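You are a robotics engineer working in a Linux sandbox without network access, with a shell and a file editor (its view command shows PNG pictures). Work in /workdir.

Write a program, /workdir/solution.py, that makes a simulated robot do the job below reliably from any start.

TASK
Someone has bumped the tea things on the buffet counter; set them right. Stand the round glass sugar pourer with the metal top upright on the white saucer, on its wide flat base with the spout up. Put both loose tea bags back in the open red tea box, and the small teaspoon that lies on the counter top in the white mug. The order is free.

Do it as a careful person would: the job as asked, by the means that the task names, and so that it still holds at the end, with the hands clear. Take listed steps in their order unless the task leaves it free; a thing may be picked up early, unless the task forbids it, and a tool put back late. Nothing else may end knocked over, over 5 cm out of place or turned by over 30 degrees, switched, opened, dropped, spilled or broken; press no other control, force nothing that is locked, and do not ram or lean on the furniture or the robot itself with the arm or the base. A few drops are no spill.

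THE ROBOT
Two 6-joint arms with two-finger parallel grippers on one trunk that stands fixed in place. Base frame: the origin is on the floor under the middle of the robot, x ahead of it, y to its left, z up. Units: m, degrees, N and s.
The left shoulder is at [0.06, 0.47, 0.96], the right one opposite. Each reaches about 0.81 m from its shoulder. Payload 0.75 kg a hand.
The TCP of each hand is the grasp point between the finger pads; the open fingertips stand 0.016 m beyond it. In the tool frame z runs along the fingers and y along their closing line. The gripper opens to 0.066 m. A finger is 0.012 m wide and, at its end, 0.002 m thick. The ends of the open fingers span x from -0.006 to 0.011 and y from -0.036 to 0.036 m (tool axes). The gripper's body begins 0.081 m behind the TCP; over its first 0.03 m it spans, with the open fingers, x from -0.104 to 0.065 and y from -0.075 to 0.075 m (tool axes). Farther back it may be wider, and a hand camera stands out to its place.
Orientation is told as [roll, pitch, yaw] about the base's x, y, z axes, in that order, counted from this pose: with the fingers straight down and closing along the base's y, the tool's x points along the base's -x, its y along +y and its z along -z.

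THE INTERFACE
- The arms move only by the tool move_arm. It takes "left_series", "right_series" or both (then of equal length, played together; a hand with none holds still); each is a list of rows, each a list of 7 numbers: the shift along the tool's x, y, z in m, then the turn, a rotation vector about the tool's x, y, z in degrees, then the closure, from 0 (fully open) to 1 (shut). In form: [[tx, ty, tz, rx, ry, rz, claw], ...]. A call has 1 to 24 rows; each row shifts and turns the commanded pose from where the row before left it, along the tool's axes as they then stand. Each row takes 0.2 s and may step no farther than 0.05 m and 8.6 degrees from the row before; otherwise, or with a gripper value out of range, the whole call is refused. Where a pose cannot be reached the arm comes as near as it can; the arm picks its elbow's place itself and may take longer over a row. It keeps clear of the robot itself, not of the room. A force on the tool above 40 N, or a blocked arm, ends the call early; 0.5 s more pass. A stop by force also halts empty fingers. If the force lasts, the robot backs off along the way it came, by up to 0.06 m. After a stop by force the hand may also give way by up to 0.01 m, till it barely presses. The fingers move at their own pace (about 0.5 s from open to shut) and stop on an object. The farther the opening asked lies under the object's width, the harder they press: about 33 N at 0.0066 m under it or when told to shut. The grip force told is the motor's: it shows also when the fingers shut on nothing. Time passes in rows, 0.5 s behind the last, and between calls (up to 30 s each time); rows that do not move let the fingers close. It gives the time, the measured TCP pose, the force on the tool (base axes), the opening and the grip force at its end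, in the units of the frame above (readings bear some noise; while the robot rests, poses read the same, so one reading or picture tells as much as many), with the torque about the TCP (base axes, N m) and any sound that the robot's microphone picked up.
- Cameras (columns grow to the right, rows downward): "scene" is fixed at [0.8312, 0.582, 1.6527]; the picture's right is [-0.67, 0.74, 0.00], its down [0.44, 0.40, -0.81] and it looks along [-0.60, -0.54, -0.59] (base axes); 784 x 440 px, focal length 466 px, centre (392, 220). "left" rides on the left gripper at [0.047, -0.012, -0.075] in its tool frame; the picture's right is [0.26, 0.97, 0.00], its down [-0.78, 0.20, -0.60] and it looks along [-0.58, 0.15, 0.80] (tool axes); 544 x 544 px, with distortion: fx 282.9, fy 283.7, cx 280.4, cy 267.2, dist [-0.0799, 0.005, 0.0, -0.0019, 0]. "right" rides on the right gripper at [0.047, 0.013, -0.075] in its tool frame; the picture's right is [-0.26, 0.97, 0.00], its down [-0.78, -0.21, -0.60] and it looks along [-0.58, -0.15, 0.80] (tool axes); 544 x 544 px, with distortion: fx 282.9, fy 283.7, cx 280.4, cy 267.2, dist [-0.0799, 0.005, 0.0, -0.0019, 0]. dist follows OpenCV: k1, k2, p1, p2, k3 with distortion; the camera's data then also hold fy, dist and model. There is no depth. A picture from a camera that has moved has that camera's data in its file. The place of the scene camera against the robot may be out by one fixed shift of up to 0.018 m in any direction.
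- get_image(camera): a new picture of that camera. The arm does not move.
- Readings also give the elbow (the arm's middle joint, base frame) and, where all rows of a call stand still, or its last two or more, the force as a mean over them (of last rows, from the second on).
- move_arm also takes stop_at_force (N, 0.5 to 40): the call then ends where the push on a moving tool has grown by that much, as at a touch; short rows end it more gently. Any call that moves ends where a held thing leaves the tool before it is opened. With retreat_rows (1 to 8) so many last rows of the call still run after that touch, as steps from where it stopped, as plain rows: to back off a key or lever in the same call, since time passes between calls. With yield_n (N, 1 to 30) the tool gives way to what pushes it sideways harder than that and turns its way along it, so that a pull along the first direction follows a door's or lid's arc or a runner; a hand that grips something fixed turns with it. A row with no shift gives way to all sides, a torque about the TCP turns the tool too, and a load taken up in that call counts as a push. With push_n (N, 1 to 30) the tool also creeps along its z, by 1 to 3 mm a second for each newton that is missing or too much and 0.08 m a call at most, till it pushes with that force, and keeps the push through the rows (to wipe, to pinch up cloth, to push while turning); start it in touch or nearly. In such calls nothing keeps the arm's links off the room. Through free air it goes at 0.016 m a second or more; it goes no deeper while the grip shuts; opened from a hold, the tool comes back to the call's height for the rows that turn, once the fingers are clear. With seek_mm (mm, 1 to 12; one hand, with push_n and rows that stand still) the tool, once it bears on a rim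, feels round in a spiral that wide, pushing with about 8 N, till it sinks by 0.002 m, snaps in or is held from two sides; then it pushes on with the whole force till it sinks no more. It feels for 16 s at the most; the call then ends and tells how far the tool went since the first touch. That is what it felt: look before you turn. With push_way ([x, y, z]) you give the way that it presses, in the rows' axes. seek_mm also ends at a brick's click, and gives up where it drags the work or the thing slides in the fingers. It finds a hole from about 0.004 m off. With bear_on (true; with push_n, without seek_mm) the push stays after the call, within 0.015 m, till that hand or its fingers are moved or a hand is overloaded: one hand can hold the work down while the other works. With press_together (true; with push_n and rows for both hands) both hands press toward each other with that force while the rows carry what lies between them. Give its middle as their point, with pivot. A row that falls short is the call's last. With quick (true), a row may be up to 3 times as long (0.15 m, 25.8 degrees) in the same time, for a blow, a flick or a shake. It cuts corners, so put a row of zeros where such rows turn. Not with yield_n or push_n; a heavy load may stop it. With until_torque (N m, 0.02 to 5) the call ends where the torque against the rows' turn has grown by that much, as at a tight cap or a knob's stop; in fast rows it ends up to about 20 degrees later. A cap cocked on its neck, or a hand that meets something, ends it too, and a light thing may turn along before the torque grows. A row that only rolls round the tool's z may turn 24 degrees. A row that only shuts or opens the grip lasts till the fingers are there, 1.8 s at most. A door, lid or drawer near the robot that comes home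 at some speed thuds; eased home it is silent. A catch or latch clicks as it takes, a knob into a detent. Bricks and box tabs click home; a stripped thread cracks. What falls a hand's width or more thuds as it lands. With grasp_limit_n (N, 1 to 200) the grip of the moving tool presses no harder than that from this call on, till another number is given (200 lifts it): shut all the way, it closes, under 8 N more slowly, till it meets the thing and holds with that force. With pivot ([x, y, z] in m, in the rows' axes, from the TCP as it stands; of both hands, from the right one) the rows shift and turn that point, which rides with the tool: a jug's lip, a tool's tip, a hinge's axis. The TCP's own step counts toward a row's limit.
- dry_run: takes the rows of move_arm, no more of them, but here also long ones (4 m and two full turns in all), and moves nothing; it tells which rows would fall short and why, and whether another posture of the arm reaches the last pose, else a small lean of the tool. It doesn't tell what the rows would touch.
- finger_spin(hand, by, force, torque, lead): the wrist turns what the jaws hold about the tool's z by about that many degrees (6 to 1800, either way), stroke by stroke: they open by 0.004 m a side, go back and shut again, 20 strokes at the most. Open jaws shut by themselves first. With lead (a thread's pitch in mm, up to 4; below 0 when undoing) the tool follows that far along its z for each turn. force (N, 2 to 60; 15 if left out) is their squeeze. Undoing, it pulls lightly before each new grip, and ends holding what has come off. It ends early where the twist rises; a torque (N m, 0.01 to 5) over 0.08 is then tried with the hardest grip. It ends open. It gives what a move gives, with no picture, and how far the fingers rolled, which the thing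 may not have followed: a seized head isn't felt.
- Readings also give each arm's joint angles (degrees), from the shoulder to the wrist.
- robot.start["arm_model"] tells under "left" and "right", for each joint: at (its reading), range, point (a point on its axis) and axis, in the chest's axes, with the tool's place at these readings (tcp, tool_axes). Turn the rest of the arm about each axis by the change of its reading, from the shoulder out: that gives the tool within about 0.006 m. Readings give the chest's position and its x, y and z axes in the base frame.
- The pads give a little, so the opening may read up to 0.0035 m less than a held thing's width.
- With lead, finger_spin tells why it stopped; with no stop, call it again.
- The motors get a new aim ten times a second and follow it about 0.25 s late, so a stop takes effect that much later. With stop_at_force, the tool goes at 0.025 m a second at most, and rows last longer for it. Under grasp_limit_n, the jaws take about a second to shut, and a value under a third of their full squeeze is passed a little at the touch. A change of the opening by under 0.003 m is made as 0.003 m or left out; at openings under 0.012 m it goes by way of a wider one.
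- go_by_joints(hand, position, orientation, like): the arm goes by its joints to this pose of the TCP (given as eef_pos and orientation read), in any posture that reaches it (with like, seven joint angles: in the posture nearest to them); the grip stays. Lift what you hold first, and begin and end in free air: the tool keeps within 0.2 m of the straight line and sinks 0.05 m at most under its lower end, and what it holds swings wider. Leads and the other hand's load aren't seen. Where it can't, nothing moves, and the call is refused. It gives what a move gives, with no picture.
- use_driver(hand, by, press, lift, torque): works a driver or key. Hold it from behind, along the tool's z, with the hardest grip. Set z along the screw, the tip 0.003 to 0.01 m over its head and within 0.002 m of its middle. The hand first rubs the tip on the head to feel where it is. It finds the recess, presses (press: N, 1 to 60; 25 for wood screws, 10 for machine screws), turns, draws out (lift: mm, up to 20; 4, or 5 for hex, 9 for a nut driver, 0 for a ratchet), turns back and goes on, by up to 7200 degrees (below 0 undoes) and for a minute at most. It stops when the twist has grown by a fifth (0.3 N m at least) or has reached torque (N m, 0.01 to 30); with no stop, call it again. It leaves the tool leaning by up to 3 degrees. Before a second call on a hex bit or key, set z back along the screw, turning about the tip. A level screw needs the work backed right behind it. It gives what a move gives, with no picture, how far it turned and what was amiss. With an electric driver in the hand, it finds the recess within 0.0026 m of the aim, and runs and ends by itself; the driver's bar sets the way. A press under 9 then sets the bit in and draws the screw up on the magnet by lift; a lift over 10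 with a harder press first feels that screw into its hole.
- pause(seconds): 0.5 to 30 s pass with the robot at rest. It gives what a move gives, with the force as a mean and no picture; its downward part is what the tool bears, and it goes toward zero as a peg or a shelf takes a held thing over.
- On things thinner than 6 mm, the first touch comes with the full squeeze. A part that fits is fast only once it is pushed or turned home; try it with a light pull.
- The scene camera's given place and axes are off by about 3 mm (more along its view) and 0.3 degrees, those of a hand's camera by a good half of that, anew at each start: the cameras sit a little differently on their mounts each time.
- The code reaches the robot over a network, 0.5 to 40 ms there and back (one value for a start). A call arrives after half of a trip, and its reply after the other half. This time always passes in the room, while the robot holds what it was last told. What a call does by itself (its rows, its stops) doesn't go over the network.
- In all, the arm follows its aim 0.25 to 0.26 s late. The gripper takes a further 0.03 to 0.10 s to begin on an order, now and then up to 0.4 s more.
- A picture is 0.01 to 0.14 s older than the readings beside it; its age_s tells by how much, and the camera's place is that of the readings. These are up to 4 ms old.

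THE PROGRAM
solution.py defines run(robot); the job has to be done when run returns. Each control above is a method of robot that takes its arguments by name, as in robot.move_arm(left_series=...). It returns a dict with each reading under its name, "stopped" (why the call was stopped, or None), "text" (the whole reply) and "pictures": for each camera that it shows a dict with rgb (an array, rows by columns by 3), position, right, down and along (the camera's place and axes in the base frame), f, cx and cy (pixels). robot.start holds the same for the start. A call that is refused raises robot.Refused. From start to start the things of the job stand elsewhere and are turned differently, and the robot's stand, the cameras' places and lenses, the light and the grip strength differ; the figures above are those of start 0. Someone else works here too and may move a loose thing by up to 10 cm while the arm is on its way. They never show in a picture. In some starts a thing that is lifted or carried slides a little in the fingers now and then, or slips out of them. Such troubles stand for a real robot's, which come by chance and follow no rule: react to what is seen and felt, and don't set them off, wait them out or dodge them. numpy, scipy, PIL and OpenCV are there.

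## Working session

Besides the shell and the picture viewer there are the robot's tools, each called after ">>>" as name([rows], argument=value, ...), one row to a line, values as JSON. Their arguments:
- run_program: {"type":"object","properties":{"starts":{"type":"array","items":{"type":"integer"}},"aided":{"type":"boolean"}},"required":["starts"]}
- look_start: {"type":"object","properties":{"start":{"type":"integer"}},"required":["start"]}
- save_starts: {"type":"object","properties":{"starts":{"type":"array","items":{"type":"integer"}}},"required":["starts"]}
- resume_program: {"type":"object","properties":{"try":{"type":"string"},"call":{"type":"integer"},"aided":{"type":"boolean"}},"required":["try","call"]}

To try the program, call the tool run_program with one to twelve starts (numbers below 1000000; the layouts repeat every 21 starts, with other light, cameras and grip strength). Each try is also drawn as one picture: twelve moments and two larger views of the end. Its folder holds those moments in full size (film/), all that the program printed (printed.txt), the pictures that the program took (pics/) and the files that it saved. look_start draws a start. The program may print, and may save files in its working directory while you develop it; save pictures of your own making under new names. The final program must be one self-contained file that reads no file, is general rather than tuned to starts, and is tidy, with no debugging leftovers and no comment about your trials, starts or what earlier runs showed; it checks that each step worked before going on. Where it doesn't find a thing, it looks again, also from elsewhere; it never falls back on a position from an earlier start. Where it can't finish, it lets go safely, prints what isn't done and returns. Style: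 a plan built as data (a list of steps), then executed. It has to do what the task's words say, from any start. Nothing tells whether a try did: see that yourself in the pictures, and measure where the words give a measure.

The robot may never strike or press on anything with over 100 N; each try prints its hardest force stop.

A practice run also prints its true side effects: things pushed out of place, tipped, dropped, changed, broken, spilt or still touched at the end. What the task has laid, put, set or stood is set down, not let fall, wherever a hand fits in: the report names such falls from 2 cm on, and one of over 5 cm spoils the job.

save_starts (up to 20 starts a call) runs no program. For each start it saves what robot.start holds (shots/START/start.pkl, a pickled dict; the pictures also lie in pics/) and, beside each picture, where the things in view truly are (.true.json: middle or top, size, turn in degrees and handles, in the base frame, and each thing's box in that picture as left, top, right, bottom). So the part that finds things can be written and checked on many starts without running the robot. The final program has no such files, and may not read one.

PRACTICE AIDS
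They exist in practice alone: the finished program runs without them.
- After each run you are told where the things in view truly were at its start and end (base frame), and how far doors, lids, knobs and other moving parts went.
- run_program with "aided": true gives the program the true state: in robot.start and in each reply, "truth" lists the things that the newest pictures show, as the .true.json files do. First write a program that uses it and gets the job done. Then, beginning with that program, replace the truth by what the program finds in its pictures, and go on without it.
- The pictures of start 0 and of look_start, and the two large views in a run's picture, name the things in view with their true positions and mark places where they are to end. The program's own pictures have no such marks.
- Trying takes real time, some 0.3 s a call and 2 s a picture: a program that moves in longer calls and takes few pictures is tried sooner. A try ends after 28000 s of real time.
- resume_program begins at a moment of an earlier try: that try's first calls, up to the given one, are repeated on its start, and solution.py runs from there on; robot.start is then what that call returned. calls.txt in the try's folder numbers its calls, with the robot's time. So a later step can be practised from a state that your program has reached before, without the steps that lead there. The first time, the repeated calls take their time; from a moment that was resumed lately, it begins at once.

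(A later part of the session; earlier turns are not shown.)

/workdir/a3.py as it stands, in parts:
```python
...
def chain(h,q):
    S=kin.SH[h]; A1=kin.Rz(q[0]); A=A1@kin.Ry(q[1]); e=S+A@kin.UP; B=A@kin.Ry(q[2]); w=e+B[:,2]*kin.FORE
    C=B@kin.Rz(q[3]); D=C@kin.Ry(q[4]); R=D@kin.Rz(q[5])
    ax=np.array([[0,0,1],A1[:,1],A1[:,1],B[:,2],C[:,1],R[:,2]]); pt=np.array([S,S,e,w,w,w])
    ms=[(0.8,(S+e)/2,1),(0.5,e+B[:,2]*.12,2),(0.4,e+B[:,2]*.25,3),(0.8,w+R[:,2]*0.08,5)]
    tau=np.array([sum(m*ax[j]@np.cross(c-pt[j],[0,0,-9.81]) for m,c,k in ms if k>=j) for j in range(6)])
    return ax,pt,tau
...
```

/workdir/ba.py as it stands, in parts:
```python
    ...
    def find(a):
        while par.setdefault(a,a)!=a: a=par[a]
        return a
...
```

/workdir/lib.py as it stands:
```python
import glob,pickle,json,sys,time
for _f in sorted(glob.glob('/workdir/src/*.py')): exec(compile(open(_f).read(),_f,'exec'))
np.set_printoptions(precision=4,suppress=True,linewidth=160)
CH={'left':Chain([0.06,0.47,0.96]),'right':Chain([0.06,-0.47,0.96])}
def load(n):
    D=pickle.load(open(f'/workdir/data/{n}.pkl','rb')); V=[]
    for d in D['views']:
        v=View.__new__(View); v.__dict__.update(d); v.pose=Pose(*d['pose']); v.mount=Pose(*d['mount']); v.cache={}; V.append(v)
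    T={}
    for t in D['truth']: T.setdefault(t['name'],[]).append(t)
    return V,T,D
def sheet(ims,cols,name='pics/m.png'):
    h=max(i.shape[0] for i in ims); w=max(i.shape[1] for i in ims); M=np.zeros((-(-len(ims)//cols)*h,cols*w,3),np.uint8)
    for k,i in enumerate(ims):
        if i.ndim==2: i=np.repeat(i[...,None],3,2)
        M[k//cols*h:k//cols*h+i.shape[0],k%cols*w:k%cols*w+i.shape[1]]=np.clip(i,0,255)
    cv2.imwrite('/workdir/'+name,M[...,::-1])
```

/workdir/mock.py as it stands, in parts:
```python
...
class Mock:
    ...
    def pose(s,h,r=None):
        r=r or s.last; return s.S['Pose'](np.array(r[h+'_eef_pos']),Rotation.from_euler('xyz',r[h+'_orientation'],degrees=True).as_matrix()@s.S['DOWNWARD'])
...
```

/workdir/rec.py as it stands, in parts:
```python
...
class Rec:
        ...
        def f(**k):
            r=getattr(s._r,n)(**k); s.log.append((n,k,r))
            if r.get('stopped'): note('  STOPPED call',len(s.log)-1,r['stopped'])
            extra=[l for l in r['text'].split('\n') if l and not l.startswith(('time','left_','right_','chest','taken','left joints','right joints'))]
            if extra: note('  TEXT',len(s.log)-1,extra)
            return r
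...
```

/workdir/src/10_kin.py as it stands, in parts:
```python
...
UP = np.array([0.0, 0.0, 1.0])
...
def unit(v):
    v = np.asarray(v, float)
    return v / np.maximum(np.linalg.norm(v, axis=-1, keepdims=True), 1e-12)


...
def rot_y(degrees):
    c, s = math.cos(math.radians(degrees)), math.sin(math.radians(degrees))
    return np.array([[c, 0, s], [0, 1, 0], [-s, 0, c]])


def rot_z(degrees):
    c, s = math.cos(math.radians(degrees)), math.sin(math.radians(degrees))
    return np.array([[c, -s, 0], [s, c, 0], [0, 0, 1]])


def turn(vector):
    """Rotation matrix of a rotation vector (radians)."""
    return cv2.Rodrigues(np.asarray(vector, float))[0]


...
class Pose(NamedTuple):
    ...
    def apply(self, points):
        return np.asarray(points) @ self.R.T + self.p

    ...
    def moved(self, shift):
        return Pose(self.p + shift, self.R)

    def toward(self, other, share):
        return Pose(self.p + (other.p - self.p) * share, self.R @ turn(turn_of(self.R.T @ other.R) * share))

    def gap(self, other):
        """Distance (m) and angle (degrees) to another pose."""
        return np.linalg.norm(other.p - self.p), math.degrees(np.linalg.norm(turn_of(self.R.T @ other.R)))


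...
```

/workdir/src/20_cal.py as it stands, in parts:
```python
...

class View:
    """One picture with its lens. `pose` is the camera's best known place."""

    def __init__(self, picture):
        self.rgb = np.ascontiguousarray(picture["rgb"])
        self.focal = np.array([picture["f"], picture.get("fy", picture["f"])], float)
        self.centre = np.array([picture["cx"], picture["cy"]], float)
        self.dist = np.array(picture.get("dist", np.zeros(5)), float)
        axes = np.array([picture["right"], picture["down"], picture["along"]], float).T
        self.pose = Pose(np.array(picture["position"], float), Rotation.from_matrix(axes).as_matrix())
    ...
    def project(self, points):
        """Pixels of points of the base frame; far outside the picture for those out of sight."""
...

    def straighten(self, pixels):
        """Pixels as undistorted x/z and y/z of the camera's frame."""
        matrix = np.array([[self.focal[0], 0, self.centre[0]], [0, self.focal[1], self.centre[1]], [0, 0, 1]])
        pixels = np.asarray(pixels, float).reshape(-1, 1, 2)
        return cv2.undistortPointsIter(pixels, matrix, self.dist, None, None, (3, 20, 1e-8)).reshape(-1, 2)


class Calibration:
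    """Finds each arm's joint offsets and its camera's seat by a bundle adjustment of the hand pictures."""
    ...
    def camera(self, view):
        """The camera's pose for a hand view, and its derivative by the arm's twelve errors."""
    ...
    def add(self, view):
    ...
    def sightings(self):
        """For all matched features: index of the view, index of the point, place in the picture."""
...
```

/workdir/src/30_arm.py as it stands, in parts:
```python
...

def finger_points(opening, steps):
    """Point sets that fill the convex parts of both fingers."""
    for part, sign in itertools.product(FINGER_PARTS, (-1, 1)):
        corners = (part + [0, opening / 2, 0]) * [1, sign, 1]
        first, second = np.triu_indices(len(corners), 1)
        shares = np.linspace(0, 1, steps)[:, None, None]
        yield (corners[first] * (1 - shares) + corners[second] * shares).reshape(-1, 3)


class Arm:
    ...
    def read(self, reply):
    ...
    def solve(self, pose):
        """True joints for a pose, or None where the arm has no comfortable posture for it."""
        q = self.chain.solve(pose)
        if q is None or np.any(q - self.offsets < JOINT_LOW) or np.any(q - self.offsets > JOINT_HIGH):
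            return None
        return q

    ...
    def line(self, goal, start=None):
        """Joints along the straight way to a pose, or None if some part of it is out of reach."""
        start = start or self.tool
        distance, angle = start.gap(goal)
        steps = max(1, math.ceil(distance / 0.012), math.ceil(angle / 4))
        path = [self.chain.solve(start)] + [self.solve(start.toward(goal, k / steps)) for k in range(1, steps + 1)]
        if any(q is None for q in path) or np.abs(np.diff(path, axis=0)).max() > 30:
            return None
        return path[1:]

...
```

View /workdir/pics/m.png

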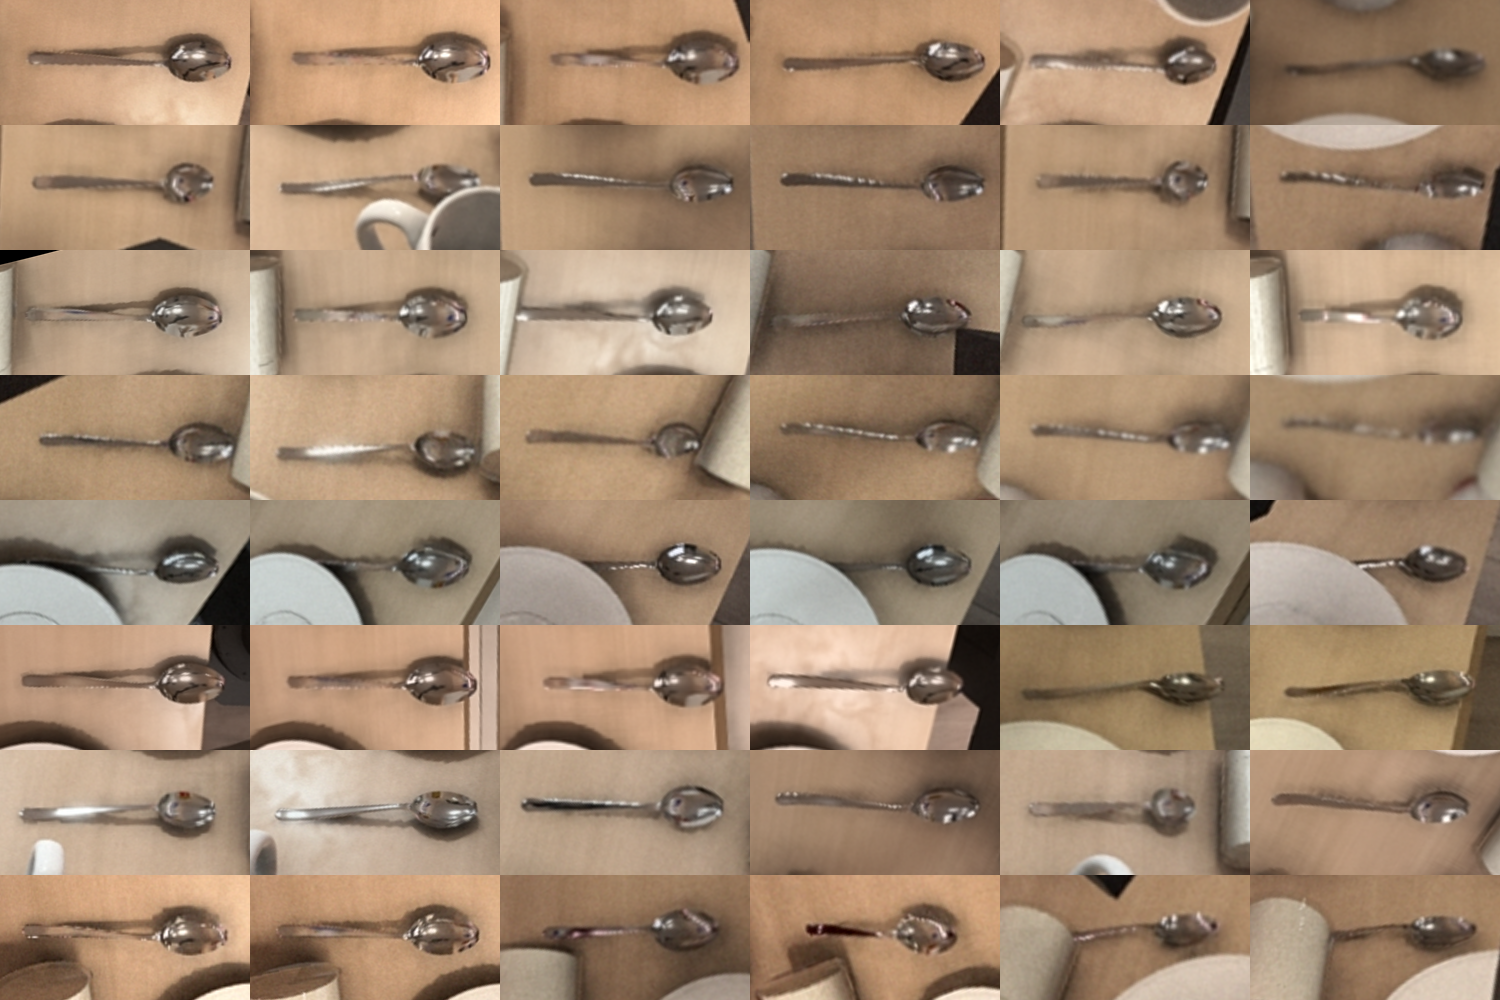

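```bash
cd /workdir
cat > t7.py <<'E'
from lib import *
ims=[]
rng=np.random.default_rng(int(sys.argv[1]))
for name,half in [(a.split(':')[0],float(a.split(':')[1])) for a in sys.argv[2:]]:
  for n in rng.choice(np.arange(21,42),10,replace=False):
    V,T,D=load(n); t=T[name][-1]; c=np.array(t['centre']); row=[]
    for v in V:
        d=unit(c-v.pose.p); h=unit(np.cross(d,UP)); w=np.cross(d,h)
        a,b=np.meshgrid(np.linspace(-1,1,150)*half,np.linspace(-1,1,150)*half)
        px=v.project(c+a[...,None]*h+b[...,None]*w).astype(np.float32); ok=cv2.remap(v.free.astype(np.uint8),px[...,0],px[...,1],cv2.INTER_NEAREST).mean()
        row.append((-float(ok>.85)/np.linalg.norm(c-v.pose.p)*rng.uniform(.6,1),len(row),cv2.remap(v.rgb,px[...,0],px[...,1],cv2.INTER_CUBIC)))
    ims+=[r[2] for r in sorted(row)[:2]]
sheet(ims,10)
E
python t7.py 0 "sugar pourer:0.085" "mug:0.08" "tea box:0.1" "tea bag:0.05"
```

```text
(no output)
```

View /workdir/pics/m.png

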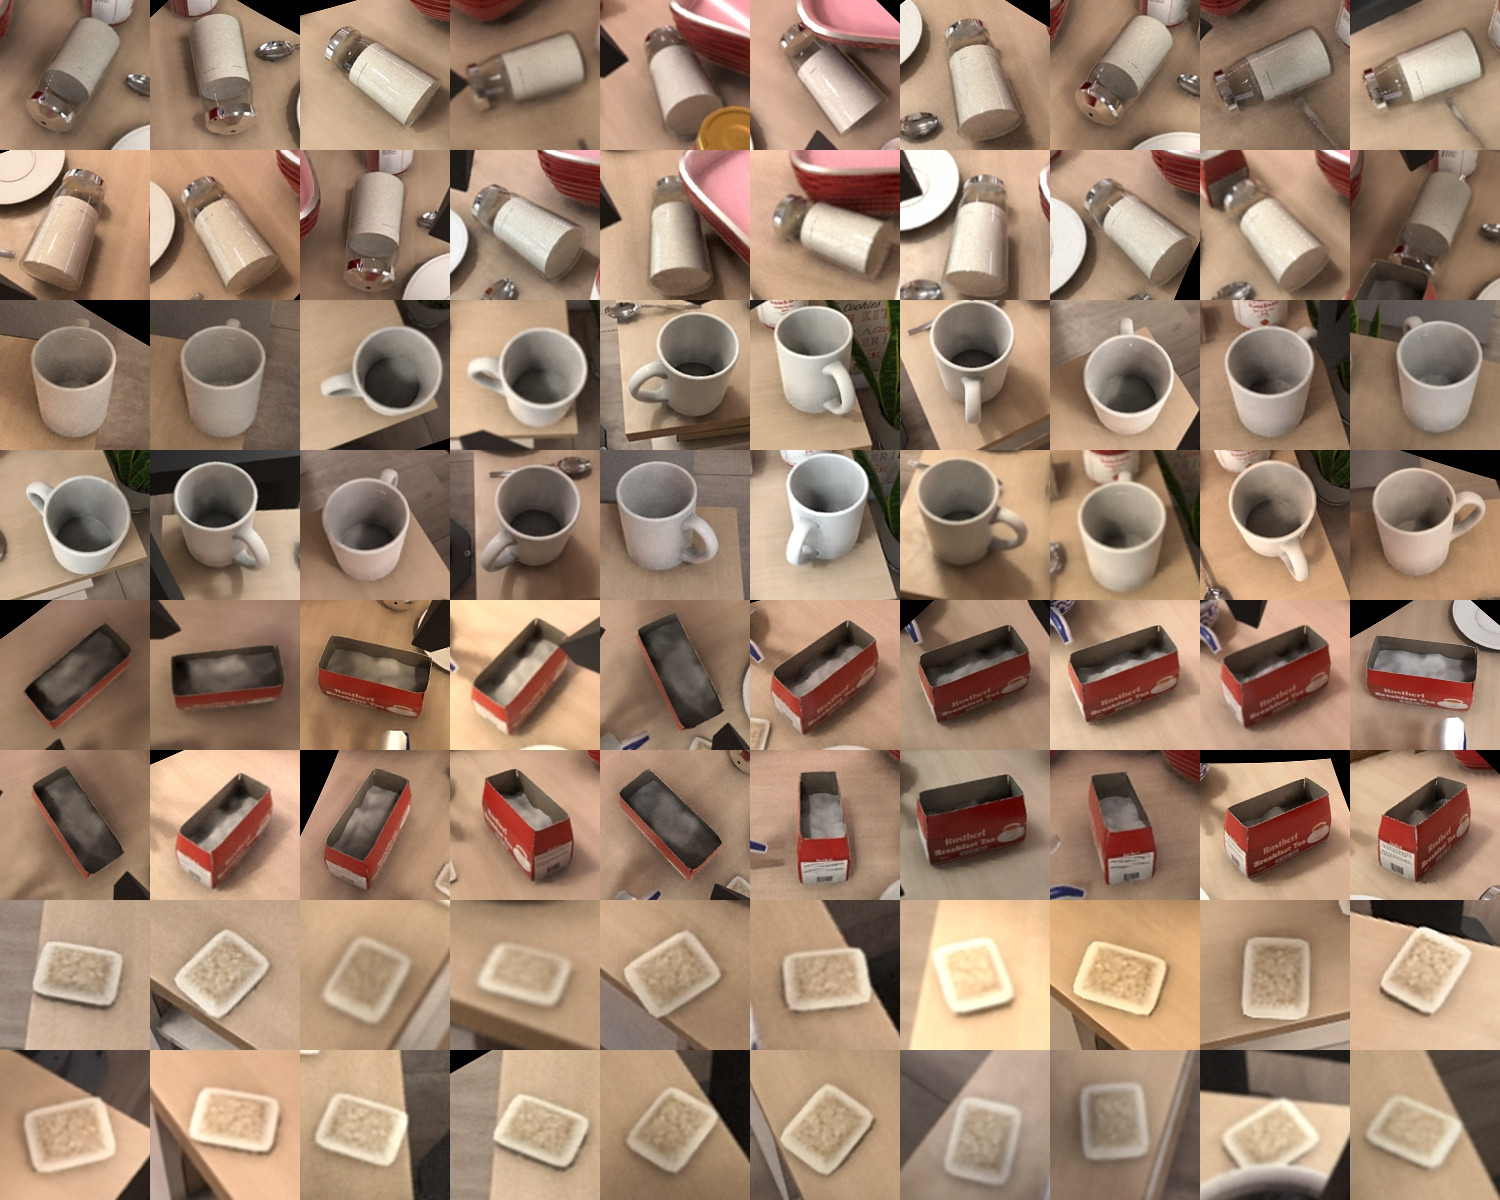

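```bash
cd /workdir; python - <<'E'
s=open('src/20_cal.py').read()
s=s.replace('''class View:
    """One picture''','''BRIGHT, PALE = (1 / 3, 1 / 3, 1 / 3), (-2.0, 0.8, 1.2)      # tones: weights of log red, green and blue


def sample(image, pixels):
    """An image's values at any array of pixels; zero outside it."""
    flat = pixels.reshape(-1, 2).astype(np.float32)
    grid = np.pad(flat, ((0, -len(flat) % 512), (0, 0))).reshape(-1, 512, 2)
    values = cv2.remap(image, grid, None, cv2.INTER_LINEAR).reshape((-1,) + image.shape[2:])
    return values[:len(flat)].reshape(pixels.shape[:-1] + image.shape[2:])


def steps(image, valid, blur):
    """Direction and strength (0 to 1) of an image's edges, without those of the border of its valid part."""
    valid = valid.astype(np.float32)
    smooth = cv2.GaussianBlur(image * valid, (0, 0), blur) / (cv2.GaussianBlur(valid, (0, 0), blur) + 1e-6)
    rise = np.stack(np.gradient(smooth)[::-1], -1) * (2.5 * blur)
    return rise * (valid / (np.linalg.norm(rise, axis=-1) + 0.15))[..., None]


class View:
    """One picture''')
s=s.replace('''    def straighten(self''','''    def tone(self, weights):
        return np.log(self.rgb + np.float32(6)) @ np.float32(weights)

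    def edges(self, tone, blur):
        key = (tone, round(2 * math.log2(np.clip(blur, 1, 12))))
        if key not in self.cache:
            self.cache[key] = steps(self.tone(tone), self.free, 2 ** (key[1] / 2))
        return self.cache[key]

    def sees(self, pixels):
        return sample(self.free.view(np.uint8), pixels) > 0

    def straighten(self''')
open('src/20_cal.py','w').write(s)
s=open('src/30_arm.py').read()
s=s.replace("def finger_points(opening, steps):","def finger_points(opening, count):").replace("np.linspace(0, 1, steps)","np.linspace(0, 1, count)")
s=s.replace("""        steps = max(1, math.ceil(distance / 0.012), math.ceil(angle / 4))
        path = [self.chain.solve(start)] + [self.solve(start.toward(goal, k / steps)) for k in range(1, steps + 1)]""","""        parts = max(1, math.ceil(distance / 0.012), math.ceil(angle / 4))
        path = [self.chain.solve(start)] + [self.solve(start.toward(goal, k / parts)) for k in range(1, parts + 1)]""")
open('src/30_arm.py','w').write(s)
E
cat > src/40_shapes.py <<'E'
# ---------------------------------------------------------------- shapes of the things

COUNTER = 0.9
D = dict(sr=.075, sz=.02, mr=.039, mi=.035, mz=.095, mb=.038, bl=.069, bw=.028, bz=.078, bL=.07, bW=.033, bk=.035,
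         gx=.022, gy=.028, gz=.007, gi=.006, giz=.009, p0=-.064, p1=.021, r0=.031, r1=.0265, c0=.049, c1=.061, cr=.026,
         ws=.0475, wa=.0225, wb=.0145, wz=.011, h0=.004, h1=.002, z0=.002, z1=.012)


class Edge(NamedTuple):
    """A line on a thing with more of a tone on its left (sign 1), on its right (-1) or on either side (0)."""
    line: np.ndarray
    tone: tuple
    sign: int
    weight: float = 1.0


def ring(radius, z, count=32):
    angles = np.linspace(0, 2 * np.pi, count + 1)
    return np.c_[radius * np.cos(angles), radius * np.sin(angles), np.full(count + 1, z)]


def rectangle(half_x, half_y, z):
    return np.array([[half_x * i, half_y * j, z] for i, j in ((1, 1), (-1, 1), (-1, -1), (1, -1), (1, 1))])


def silhouette(eye, *lines):
    """The outline, counter-clockwise, of the convex hull of some lines as seen from a place."""
    corners = np.concatenate(lines)
    back = unit(eye - corners.mean(0))
    right = unit(np.cross(np.eye(3)[np.abs(back).argmin()], back))
    local = (corners - eye) @ np.array([right, np.cross(back, right), -back]).T
    hull = cv2.convexHull((local[:, :2] / local[:, 2:]).astype(np.float32), returnPoints=False).ravel()
    return corners[np.r_[hull, hull[0]]]


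def saucer_edges(eye):
    rim = ring(D['sr'], D['sz'])
    return [Edge(rim, PALE, 1), Edge(rim, BRIGHT, 1)]


def mug_edges(eye):
    rim = ring(D['mr'], D['mz'])
    return [Edge(ring(D['mi'], D['mz']), BRIGHT, -1, 2.0), Edge(rim, BRIGHT, 1),
            Edge(silhouette(eye, rim, ring(D['mb'], 0.003)), PALE, 1)]


def box_edges(eye):
    rim = rectangle(D['bl'], D['bw'], D['bz'])
    outline = silhouette(eye, rim, rectangle(D['bL'], D['bW'], D['bk']), rectangle(D['bL'], D['bW'], 0))
    walls = [outline[k:k + 2] for k in range(len(outline) - 1) if outline[k:k + 2, 2].min() < D['bz']]
    return [Edge(rim, PALE, 1, 2.0), Edge(outline, BRIGHT, -1)] + [Edge(wall, PALE, -1) for wall in walls]


def bag_edges(eye):
    outer, inner = rectangle(D['gx'], D['gy'], D['gz']), rectangle(D['gx'] - D['gi'], D['gy'] - D['gi'], D['giz'])
    return [Edge(outer, PALE, 1), Edge(outer, BRIGHT, 1), Edge(inner, PALE, -1), Edge(inner, BRIGHT, -1)]


def spoon_edges(eye):
    bowl = ring(1, D['wz'], 16) * [D['wa'], D['wb'], 1] + [D['ws'], 0, 0]
    handle = np.array([[0.024, D['h1'], D['z1']], [-0.07, D['h0'], D['z0']], [-0.07, -D['h0'], D['z0']], [0.024, -D['h1'], D['z1']]])
    return [Edge(line, *look) for line in (bowl, handle) for look in ((BRIGHT, -1), (PALE, 1), (BRIGHT, 0))]


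def pourer_edges(eye):
    sugar = silhouette(eye, ring(D['r0'], D['p0']), ring(D['r1'], D['p1']))
    cap = silhouette(eye, ring(D['cr'], D['c0']), ring(D['cr'], D['c1']), ring(0.012, 0.0675))
    return [Edge(sugar, PALE, 1), Edge(sugar, BRIGHT, 1), Edge(cap, BRIGHT, 0, 0.5), Edge(cap, PALE, 0, 0.5)]


class Shape(NamedTuple):
    """How a thing looks and rests. `level` is the height of its clearest edges; `grain` the size of its details."""
    edges: callable
    rest: Pose
    symmetry: int
    level: float
    grain: float


FLAT = Pose(np.zeros(3), np.eye(3))
SAUCER = Shape(saucer_edges, FLAT, 0, 0.02, 0.004)
MUG = Shape(mug_edges, FLAT, 0, 0.095, 0.003)
BOX = Shape(box_edges, FLAT, 180, 0.078, 0.004)
BAG = Shape(bag_edges, FLAT, 180, 0.008, 0.002)
SPOON = Shape(spoon_edges, FLAT, 360, 0.007, 0.003)
LYING_POURER = Shape(pourer_edges, Pose(UP * 0.031, rot_y(93)), 360, 0.035, 0.005)
E
cat > src/45_find.py <<'E'
# ---------------------------------------------------------------- finding things

class Find(NamedTuple):
    score: float
    pose: Pose


def elements(line, spacing):
    """Middles and steps of short equal pieces of a line."""
    length = np.r_[0, np.cumsum(np.linalg.norm(np.diff(line, axis=0), axis=1))]
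    marks = np.linspace(0, length[-1], max(1, round(length[-1] / spacing)) + 1)
    ends = np.array([np.interp(marks, length, axis) for axis in line.T]).T
    return (ends[1:] + ends[:-1]) / 2, np.diff(ends, axis=0)


def match(shape, pose, views, changes, grain):
    """How well the pictures show a thing at a pose, for each of some small changes (shift, turn) of it."""
    turns = Rotation.from_rotvec(changes[:, 3:]).as_matrix()
    total, weight, expected = np.zeros(len(changes)), 0.0, 1e-9
    for view in views:
        distance = np.linalg.norm(view.pose.p - pose.p)
        nearness = min(0.3 / distance, 2.0) ** 2
        edges = shape.edges(pose.local(view.pose.p))
        pieces = [elements(edge.line, 0.007) for edge in edges]
        owner = np.repeat(np.arange(len(edges)), [len(middles) for middles, _ in pieces])
        middles, runs = (np.concatenate(part) @ pose.R.T for part in zip(*pieces))
        shares = np.array([edge.weight for edge in edges])[owner] * np.linalg.norm(runs, axis=1)
        expected = shares.sum()
        pixels = view.project(pose.p + middles)
        seen = view.sees(pixels)
        if seen.sum() < 8:
            continue
        along = unit(view.project(pose.p + middles + 0.1 * runs) - pixels)
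        spots = view.project(pose.p + changes[:, None, :3] + middles @ turns.transpose(0, 2, 1))
        for k, edge in enumerate(edges):
            mine = seen & (owner == k)
            if not mine.any():
                continue
            rise = sample(view.edges(edge.tone, grain * view.focal[0] / distance), spots[:, mine])
            across = rise[..., 0] * along[mine, 1] - rise[..., 1] * along[mine, 0]
            fit = edge.sign * across if edge.sign else np.abs(across) - np.abs((rise * along[mine]).sum(-1))
            total += nearness * (fit @ shares[mine])
        weight += nearness * shares[seen].sum()
    return total / (weight + 0.25 * expected)


def refine(shape, pose, views, spread, fineness=0.001, rounds=6):
    """The best fit near a pose; spread is how far to search in x, y, z (m) and about them (degrees)."""
    random = np.random.default_rng(0)
    spread = np.r_[spread[:3], np.radians(spread[3:])]
    for k, grain in enumerate(np.geomspace(max(shape.grain, fineness), fineness, rounds)):
        changes = np.r_[np.zeros((1, 6)), random.normal(size=(90, 6)) * spread * 0.62 ** k]
        change = changes[np.argsort(-match(shape, pose, views, changes, grain))[:4]].mean(0)
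        pose = Pose(pose.p + change[:3], turn(change[3:]) @ pose.R)
    return Find(match(shape, pose, views, np.zeros((1, 6)), 0.0015)[0], pose)


def proposals(shape, views, low, high, count, floor=COUNTER):
    """Likely resting poses of a thing in a rectangle, from the edges that the views agree on at its level."""
    cell, border = shape.grain * 0.7, 0.09
    xs, ys = (np.arange(a - border, b + border, cell) for a, b in zip(low, high))
    plane = np.stack(np.broadcast_arrays(xs, ys[:, None], floor + shape.level), -1)
    fields, weight = {BRIGHT: 0, PALE: 0}, 0.3
    for view in views:
        pixels = view.project(plane)
        rays = view.pose.p - plane
        distance = np.linalg.norm(rays, axis=-1)
        seen = view.sees(pixels)
        share = np.float32(seen * np.minimum(0.3 / distance, 1.5) * np.clip(rays[..., 2] / distance, 0, 1) ** 2)
        weight = weight + share
        for tone in fields:
            top = sample(cv2.GaussianBlur(view.tone(tone), (0, 0), 1.0), pixels)
            fields[tone] = fields[tone] + steps(top, seen, shape.grain / cell) * share[..., None]
    rests = [Pose(np.zeros(3), rot_z(yaw)) @ shape.rest for yaw in np.arange(0, max(shape.symmetry, 1), 7.5)]
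    half, scores = round(border / cell), []
    for rest in rests:
        stencils = {tone: np.zeros((2 * half + 1, 2 * half + 1, 2), np.float32) for tone in fields}
        for edge in shape.edges(rest.local(10 * UP)):
            middles, runs = elements(rest.apply(edge.line), cell)
            column, row = (np.round(middles[:, :2] / cell).astype(int) + half).T
            np.add.at(stencils[edge.tone], (row, column), edge.sign * edge.weight * np.c_[-runs[:, 1], runs[:, 0]])
        scores.append(sum(cv2.filter2D(fields[tone][..., k] / weight, -1, stencils[tone][..., k])
                          for tone in fields for k in (0, 1))[half:-half, half:-half])
    scores = np.array(scores)
    peaks = np.argwhere(scores == ndimage.maximum_filter(scores, (9, 9, 9), mode="wrap"))
    peaks = peaks[np.argsort(-scores[tuple(peaks.T)])[:count]]
    return [rests[k].moved([xs[column + half], ys[row + half], floor]) for k, row, column in peaks]


def search(shape, views, low, high, count=6, floor=COUNTER):
    """Fits of a resting thing in a rectangle, the best first."""
    spread = [0.004, 0.004, 0, 0, 0, 5 if shape.symmetry else 0]
    finds = [refine(shape, pose, views, spread) for pose in proposals(shape, views, low, high, count, floor)]
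    return sorted(finds, key=lambda find: -find.score)
E
cat >> lib.py <<'E'
def centre_of(name,t):
    c=np.array(t['centre'])
    return c+rot_z(t['yaw'])@[-0.019,0,0] if name=='mug' else c
def draw(v,shape,pose,im=None,col=(0,255,0),zoom=1):
    im=v.rgb.copy() if im is None else im
    for e in shape.edges(pose.local(v.pose.p)):
        for p in v.project(pose.apply(elements(e.line,0.005)[0])): cv2.circle(im,tuple(np.round((p+.5)*zoom-.5).astype(int).tolist()),0 if zoom<2 else 1,col,-1)
    return im
E
sed -i 's/^def load(n):/def load(n):/; s/D=pickle.load(open(f.\/workdir\/data/DD=pickle.load(open(f'"'"'\/workdir\/data/; s/for d in D\[.views.\]/for d in DD["views"]/; s/for t in D\[.truth.\]/for t in DD["truth"]/; s/return V,T,D$/return V,T,DD/' lib.py
cat > t8.py <<'E'
from lib import *
SH={'saucer':SAUCER,'mug':MUG,'tea box':BOX,'tea bag':BAG,'teaspoon':SPOON,'sugar pourer':LYING_POURER}
out={}
for n in map(int,sys.argv[1:]):
    V,T,_=load(n); t0=time.time(); line=f'{n} '
    for name,sh in SH.items():
        F=search(sh,V,(0.18,-0.5),(0.78,0.5))
        true=[]
        for t in T[name]:
            c=centre_of(name,t); near=[f for f in F if np.linalg.norm(f.pose.p[:2]-c[:2])<0.012]
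            if near: e=(near[0].pose.p-c)*1000; line+='%s %.2f(%+.0f,%+.0f) '%(name[-3:],near[0].score,e[0],e[1]); true.append(near[0]); out.setdefault(name,[]).append((n,tuple(near[0].pose),t))
            else: line+=name[-3:]+' MISSED '
        false=[f.score for f in F if all(np.linalg.norm(f.pose.p[:2]-centre_of(name,t)[:2])>=0.012 for t in T[name])]
        line+='/%.2f | '%max(false+[0])
    print(line,'%.0fs'%(time.time()-t0),flush=True)
pickle.dump(out,open(f'data/fits{sys.argv[1]}.pkl','wb'))
E
export OMP_NUM_THREADS=1 OPENBLAS_NUM_THREADS=1; python t8.py $(seq 21 31) > o1.txt 2>&1 & python t8.py $(seq 32 41) > o2.txt 2>&1; wait; cat o1.txt o2.txt
```

```text
21 cer 0.60(-6,-1) /0.11 | mug 0.37(-9,-1) /0.10 | box 0.29(-3,+0) /0.11 | bag 0.41(-5,-0) bag 0.39(-4,-2) /0.18 | oon 0.23(-5,-1) /0.21 | rer 0.33(-7,-1) /0.26 |  10s
22 cer 0.64(-7,+1) /0.11 | mug 0.38(-8,+3) /0.10 | box 0.26(-8,-3) /0.13 | bag 0.45(-7,+0) bag 0.46(-7,-1) /0.18 | oon 0.25(-8,+1) /0.16 | rer 0.33(-8,-1) /0.24 |  10s
23 cer 0.66(+3,+4) /0.13 | mug 0.44(+3,+6) /0.08 | box 0.32(+6,+3) /0.13 | bag 0.50(+2,+5) bag 0.49(+0,+2) /0.22 | oon 0.31(+4,+4) /0.16 | rer 0.37(+4,+5) /0.27 |  10s
24 cer 0.63(+7,-5) /0.11 | mug 0.39(+2,-6) /0.11 | box MISSED /0.25 | bag 0.40(+8,-4) bag 0.35(+10,-4) /0.00 | oon 0.20(+2,-4) /0.16 | rer 0.31(+4,-7) /0.25 |  10s
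25 cer 0.60(+4,+3) /0.15 | mug 0.37(+6,+4) /0.10 | box 0.26(+6,+5) /0.13 | bag 0.40(+3,+4) bag 0.39(+2,+2) /0.19 | oon 0.17(+6,+4) /0.16 | rer 0.31(+5,+3) /0.24 |  10s
26 cer 0.57(+1,-7) /0.16 | mug 0.33(-4,-6) /0.08 | box MISSED /0.30 | bag 0.27(+5,-6) bag 0.30(+8,-8) /0.13 | oon 0.21(-1,-8) /0.22 | rer 0.32(-1,-9) /0.27 |  10s
27 cer 0.35(+3,-1) /0.18 | mug 0.15(-2,+3) /0.08 | box 0.21(+6,-4) /0.16 | bag 0.15(+6,-0) bag 0.24(+5,-5) /0.17 | oon 0.15(+5,-1) /0.15 | rer 0.20(+1,-5) /0.21 |  9s
28 cer 0.41(+2,-1) /0.12 | mug 0.25(+3,-1) /0.11 | box 0.23(+8,-4) /0.11 | bag 0.38(+2,-2) bag 0.42(+1,-2) /0.18 | oon 0.23(+5,-5) /0.11 | rer 0.29(+4,-4) /0.22 |  9s
29 cer 0.63(+3,-1) /0.12 | mug 0.43(+1,+0) /0.10 | box 0.23(+6,-1) /0.13 | bag 0.50(+3,-1) bag 0.50(+3,-1) /0.22 | oon 0.26(+3,+0) /0.20 | rer 0.38(+2,-0) /0.24 |  9s
30 cer 0.61(+1,+6) /0.10 | mug 0.41(+4,+4) /0.13 | box 0.26(+6,+7) /0.16 | bag 0.51(-1,+6) bag 0.48(-5,+6) /0.22 | oon 0.16(+3,+5) /0.15 | rer 0.36(+3,+6) /0.25 |  9s
31 cer 0.60(+1,+0) /0.11 | mug 0.39(+3,+2) /0.11 | box 0.25(+4,+4) /0.09 | bag 0.49(+0,-0) bag 0.45(-2,+0) /0.21 | oon 0.22(+0,+2) /0.12 | rer 0.35(+2,-0) /0.23 |  9s
32 cer 0.52(-2,+0) /0.12 | mug 0.36(-3,+0) /0.09 | box 0.20(+0,-2) /0.15 | bag 0.44(-3,-0) bag 0.44(-3,-0) /0.18 | oon 0.25(-2,-1) /0.13 | rer 0.37(-1,+1) /0.25 |  10s
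33 cer 0.60(+2,-1) /0.14 | mug 0.40(+1,-1) /0.11 | box 0.33(+4,+1) /0.13 | bag 0.32(+2,-0) bag 0.28(+2,-2) /0.12 | oon MISSED /0.15 | rer 0.32(+2,-2) /0.26 |  10s
34 cer 0.65(-2,+1) /0.13 | mug 0.41(-1,+2) /0.11 | box 0.28(+2,+2) /0.14 | bag 0.43(-2,+2) bag 0.39(-2,+1) /0.19 | oon 0.24(-1,+1) /0.16 | rer 0.37(-1,-0) /0.28 |  10s
35 cer 0.51(-2,-5) /0.12 | mug 0.28(-3,-5) /0.10 | box 0.24(+4,-5) /0.09 | bag 0.49(-1,-5) bag 0.50(-1,-3) /0.22 | oon 0.21(-0,-5) /0.12 | rer 0.29(-2,-7) /0.24 |  9s
36 cer 0.49(-0,-2) /0.11 | mug 0.31(-1,-4) /0.10 | box 0.25(-4,-6) /0.08 | bag 0.25(+0,-3) bag 0.30(+1,-3) /0.13 | oon 0.15(+0,-4) /0.15 | rer 0.25(-3,-8) /0.23 |  10s
37 cer 0.60(+1,+6) /0.13 | mug 0.43(+2,+6) /0.11 | box 0.23(+5,+5) /0.12 | bag 0.48(-1,+4) bag 0.47(-3,+4) /0.22 | oon 0.23(+5,+4) /0.16 | rer 0.36(+2,+5) /0.27 |  10s
38 cer 0.55(+4,+1) /0.14 | mug 0.36(+4,+2) /0.10 | box 0.30(+8,+2) /0.22 | bag 0.28(+4,+1) bag 0.28(+3,-2) /0.17 | oon 0.19(+6,+1) /0.16 | rer 0.32(+4,-1) /0.25 |  10s
39 cer 0.57(-2,+5) /0.18 | mug 0.34(-1,+5) /0.14 | box 0.29(-0,+9) /0.09 | bag 0.29(-4,+3) bag 0.29(-4,+1) /0.14 | oon 0.17(-1,+4) /0.14 | rer 0.29(-3,+4) /0.24 |  9s
40 cer 0.61(+6,-1) /0.13 | mug 0.34(+3,-0) /0.11 | box 0.30(+11,-3) /0.09 | bag 0.49(+8,-1) bag 0.48(+8,-0) /0.20 | oon 0.21(+6,-1) /0.09 | rer 0.35(+5,-2) /0.24 |  9s
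41 cer 0.66(+2,-3) /0.13 | mug 0.45(-1,-3) /0.13 | box 0.23(+6,-5) /0.23 | bag 0.52(+2,-2) bag 0.49(+3,-2) /0.22 | oon 0.18(-0,-4) /0.14 | rer 0.38(+1,-6) /0.26 |  9s
```

```bash
cd /workdir
cat > t9.py <<'E'
from lib import *
import os
for n in map(int,sys.argv[1:]):
    V,T,DD=load(n); cal=Calibration(CH)
    for v in V: cal.add(v)
    cal.errors=DD['errors']
    si,pi,sp=cal.sightings(); side=np.array([v.side=='left' for v in V])[si]
    P=np.array([v.pose.p for v in V])[si]; R=np.array([v.pose.R for v in V])[si]
    rays=unit(np.einsum('nij,nj->ni',R,np.c_[sp,np.ones(len(sp))])); A=np.eye(3)-rays[:,:,None]*rays[:,None]
    S=np.zeros((pi.max()+1,3,3)); np.add.at(S,pi,A); b=np.zeros((pi.max()+1,3)); np.add.at(b,pi,(A@P[:,:,None])[...,0]); X=np.linalg.solve(S+1e-9*np.eye(3),b[...,None])[...,0]
    L=np.einsum('nji,nj->ni',R,X[pi]-P); e=np.linalg.norm(L[:,:2]/L[:,2:]-sp,axis=1)*283
    cross=(np.bincount(pi,side)>0)&(np.bincount(pi,~side)>0); good=np.bincount(pi,e>1)==0
    print(n,'per view good',np.bincount(si,good[pi]).astype(int),'bad',np.bincount(si,~good[pi]).astype(int),'cross',(cross&good).sum(),'/',cross.sum(),'median depth',np.median(L[good[pi],2]).round(2))
    print('   own mm',np.array([np.linalg.norm(v.pose.p-cal.camera(v)[0].p)*1000 for v in V]).round(1),'deg',np.array([v.pose.gap(cal.camera(v)[0])[1] for v in V]).round(2))
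E
python t9.py 21 24 27 28 36 29
```

```text
21 per view good [ 14  25  39 291 207 164   0   0  21   0 236 149 139  21] bad [ 3 12 19 17 15 13  0  0  3  0 11  8 15  3] cross 245 / 270 median depth 0.45
   own mm [0.1 0.1 0.1 0.3 0.1 0.2 0.1 0.1 0.1 0.1 0.2 0.2 0.2 0.1] deg [0.02 0.02 0.04 0.04 0.02 0.03 0.   0.   0.05 0.   0.07 0.08 0.05 0.05]
24 per view good [  0  26  19 206 156 211  13  21  51  39 232 163 165  50] bad [ 0  4  9 21 17 27  2  5  6 20 10 19 29  5] cross 275 / 309 median depth 0.49
   own mm [0.2 0.3 0.4 0.1 0.5 0.5 0.3 0.3 0.2 0.2 0.4 0.3 0.2 0.3] deg [0.   0.03 0.02 0.05 0.09 0.08 0.04 0.04 0.03 0.03 0.01 0.03 0.03 0.03]
27 per view good [ 12  64  42 256 160 122  74   0  41  52 192 170 150  50] bad [ 2 27 17 18  8 29 24  0 16 17 16 15 30 30] cross 214 / 262 median depth 0.38
   own mm [0.1 0.  0.3 0.2 0.2 0.3 0.2 0.1 0.1 0.5 0.2 0.1 0.3 0.2] deg [0.02 0.06 0.08 0.04 0.07 0.06 0.06 0.   0.01 0.05 0.01 0.03 0.03 0.05]
28 per view good [ 35  20  13 222 101  85  11   0  31  22 184 123  78  62] bad [ 2 11  2 11  8 18  7  0  3 29 22 13 17 30] cross 201 / 220 median depth 0.58
   own mm [0.2 0.4 0.2 0.3 0.2 0.4 0.2 0.2 0.3 0.3 0.4 0.2 0.2 0.4] deg [0.05 0.03 0.01 0.06 0.09 0.02 0.03 0.   0.02 0.03 0.03 0.03 0.03 0.03]
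36 per view good [ 12  36  11 257 144 154  17  20  39  14 250 197 150  48] bad [ 3  9  4 14 10 29  1  6  1  2 12 35  9  7] cross 254 / 285 median depth 0.55
   own mm [0.2 0.1 0.1 0.2 0.2 0.3 0.2 0.1 0.4 0.2 0.1 0.3 0.2 0.3] deg [0.03 0.06 0.02 0.05 0.03 0.04 0.06 0.05 0.04 0.05 0.02 0.05 0.05 0.04]
29 per view good [ 23  44  66 307 202 133  63  22  27  80 247 180 104  26] bad [ 0 24 17 19 21 17 17  8 17 32 17 20 26 31] cross 217 / 262 median depth 0.4
   own mm [0.1 0.1 0.1 0.1 0.1 0.1 0.2 0.1 0.1 0.2 0.2 0.  0.2 0.2] deg [0.02 0.01 0.05 0.03 0.03 0.03 0.04 0.04 0.05 0.07 0.05 0.04 0.01 0.06]
```

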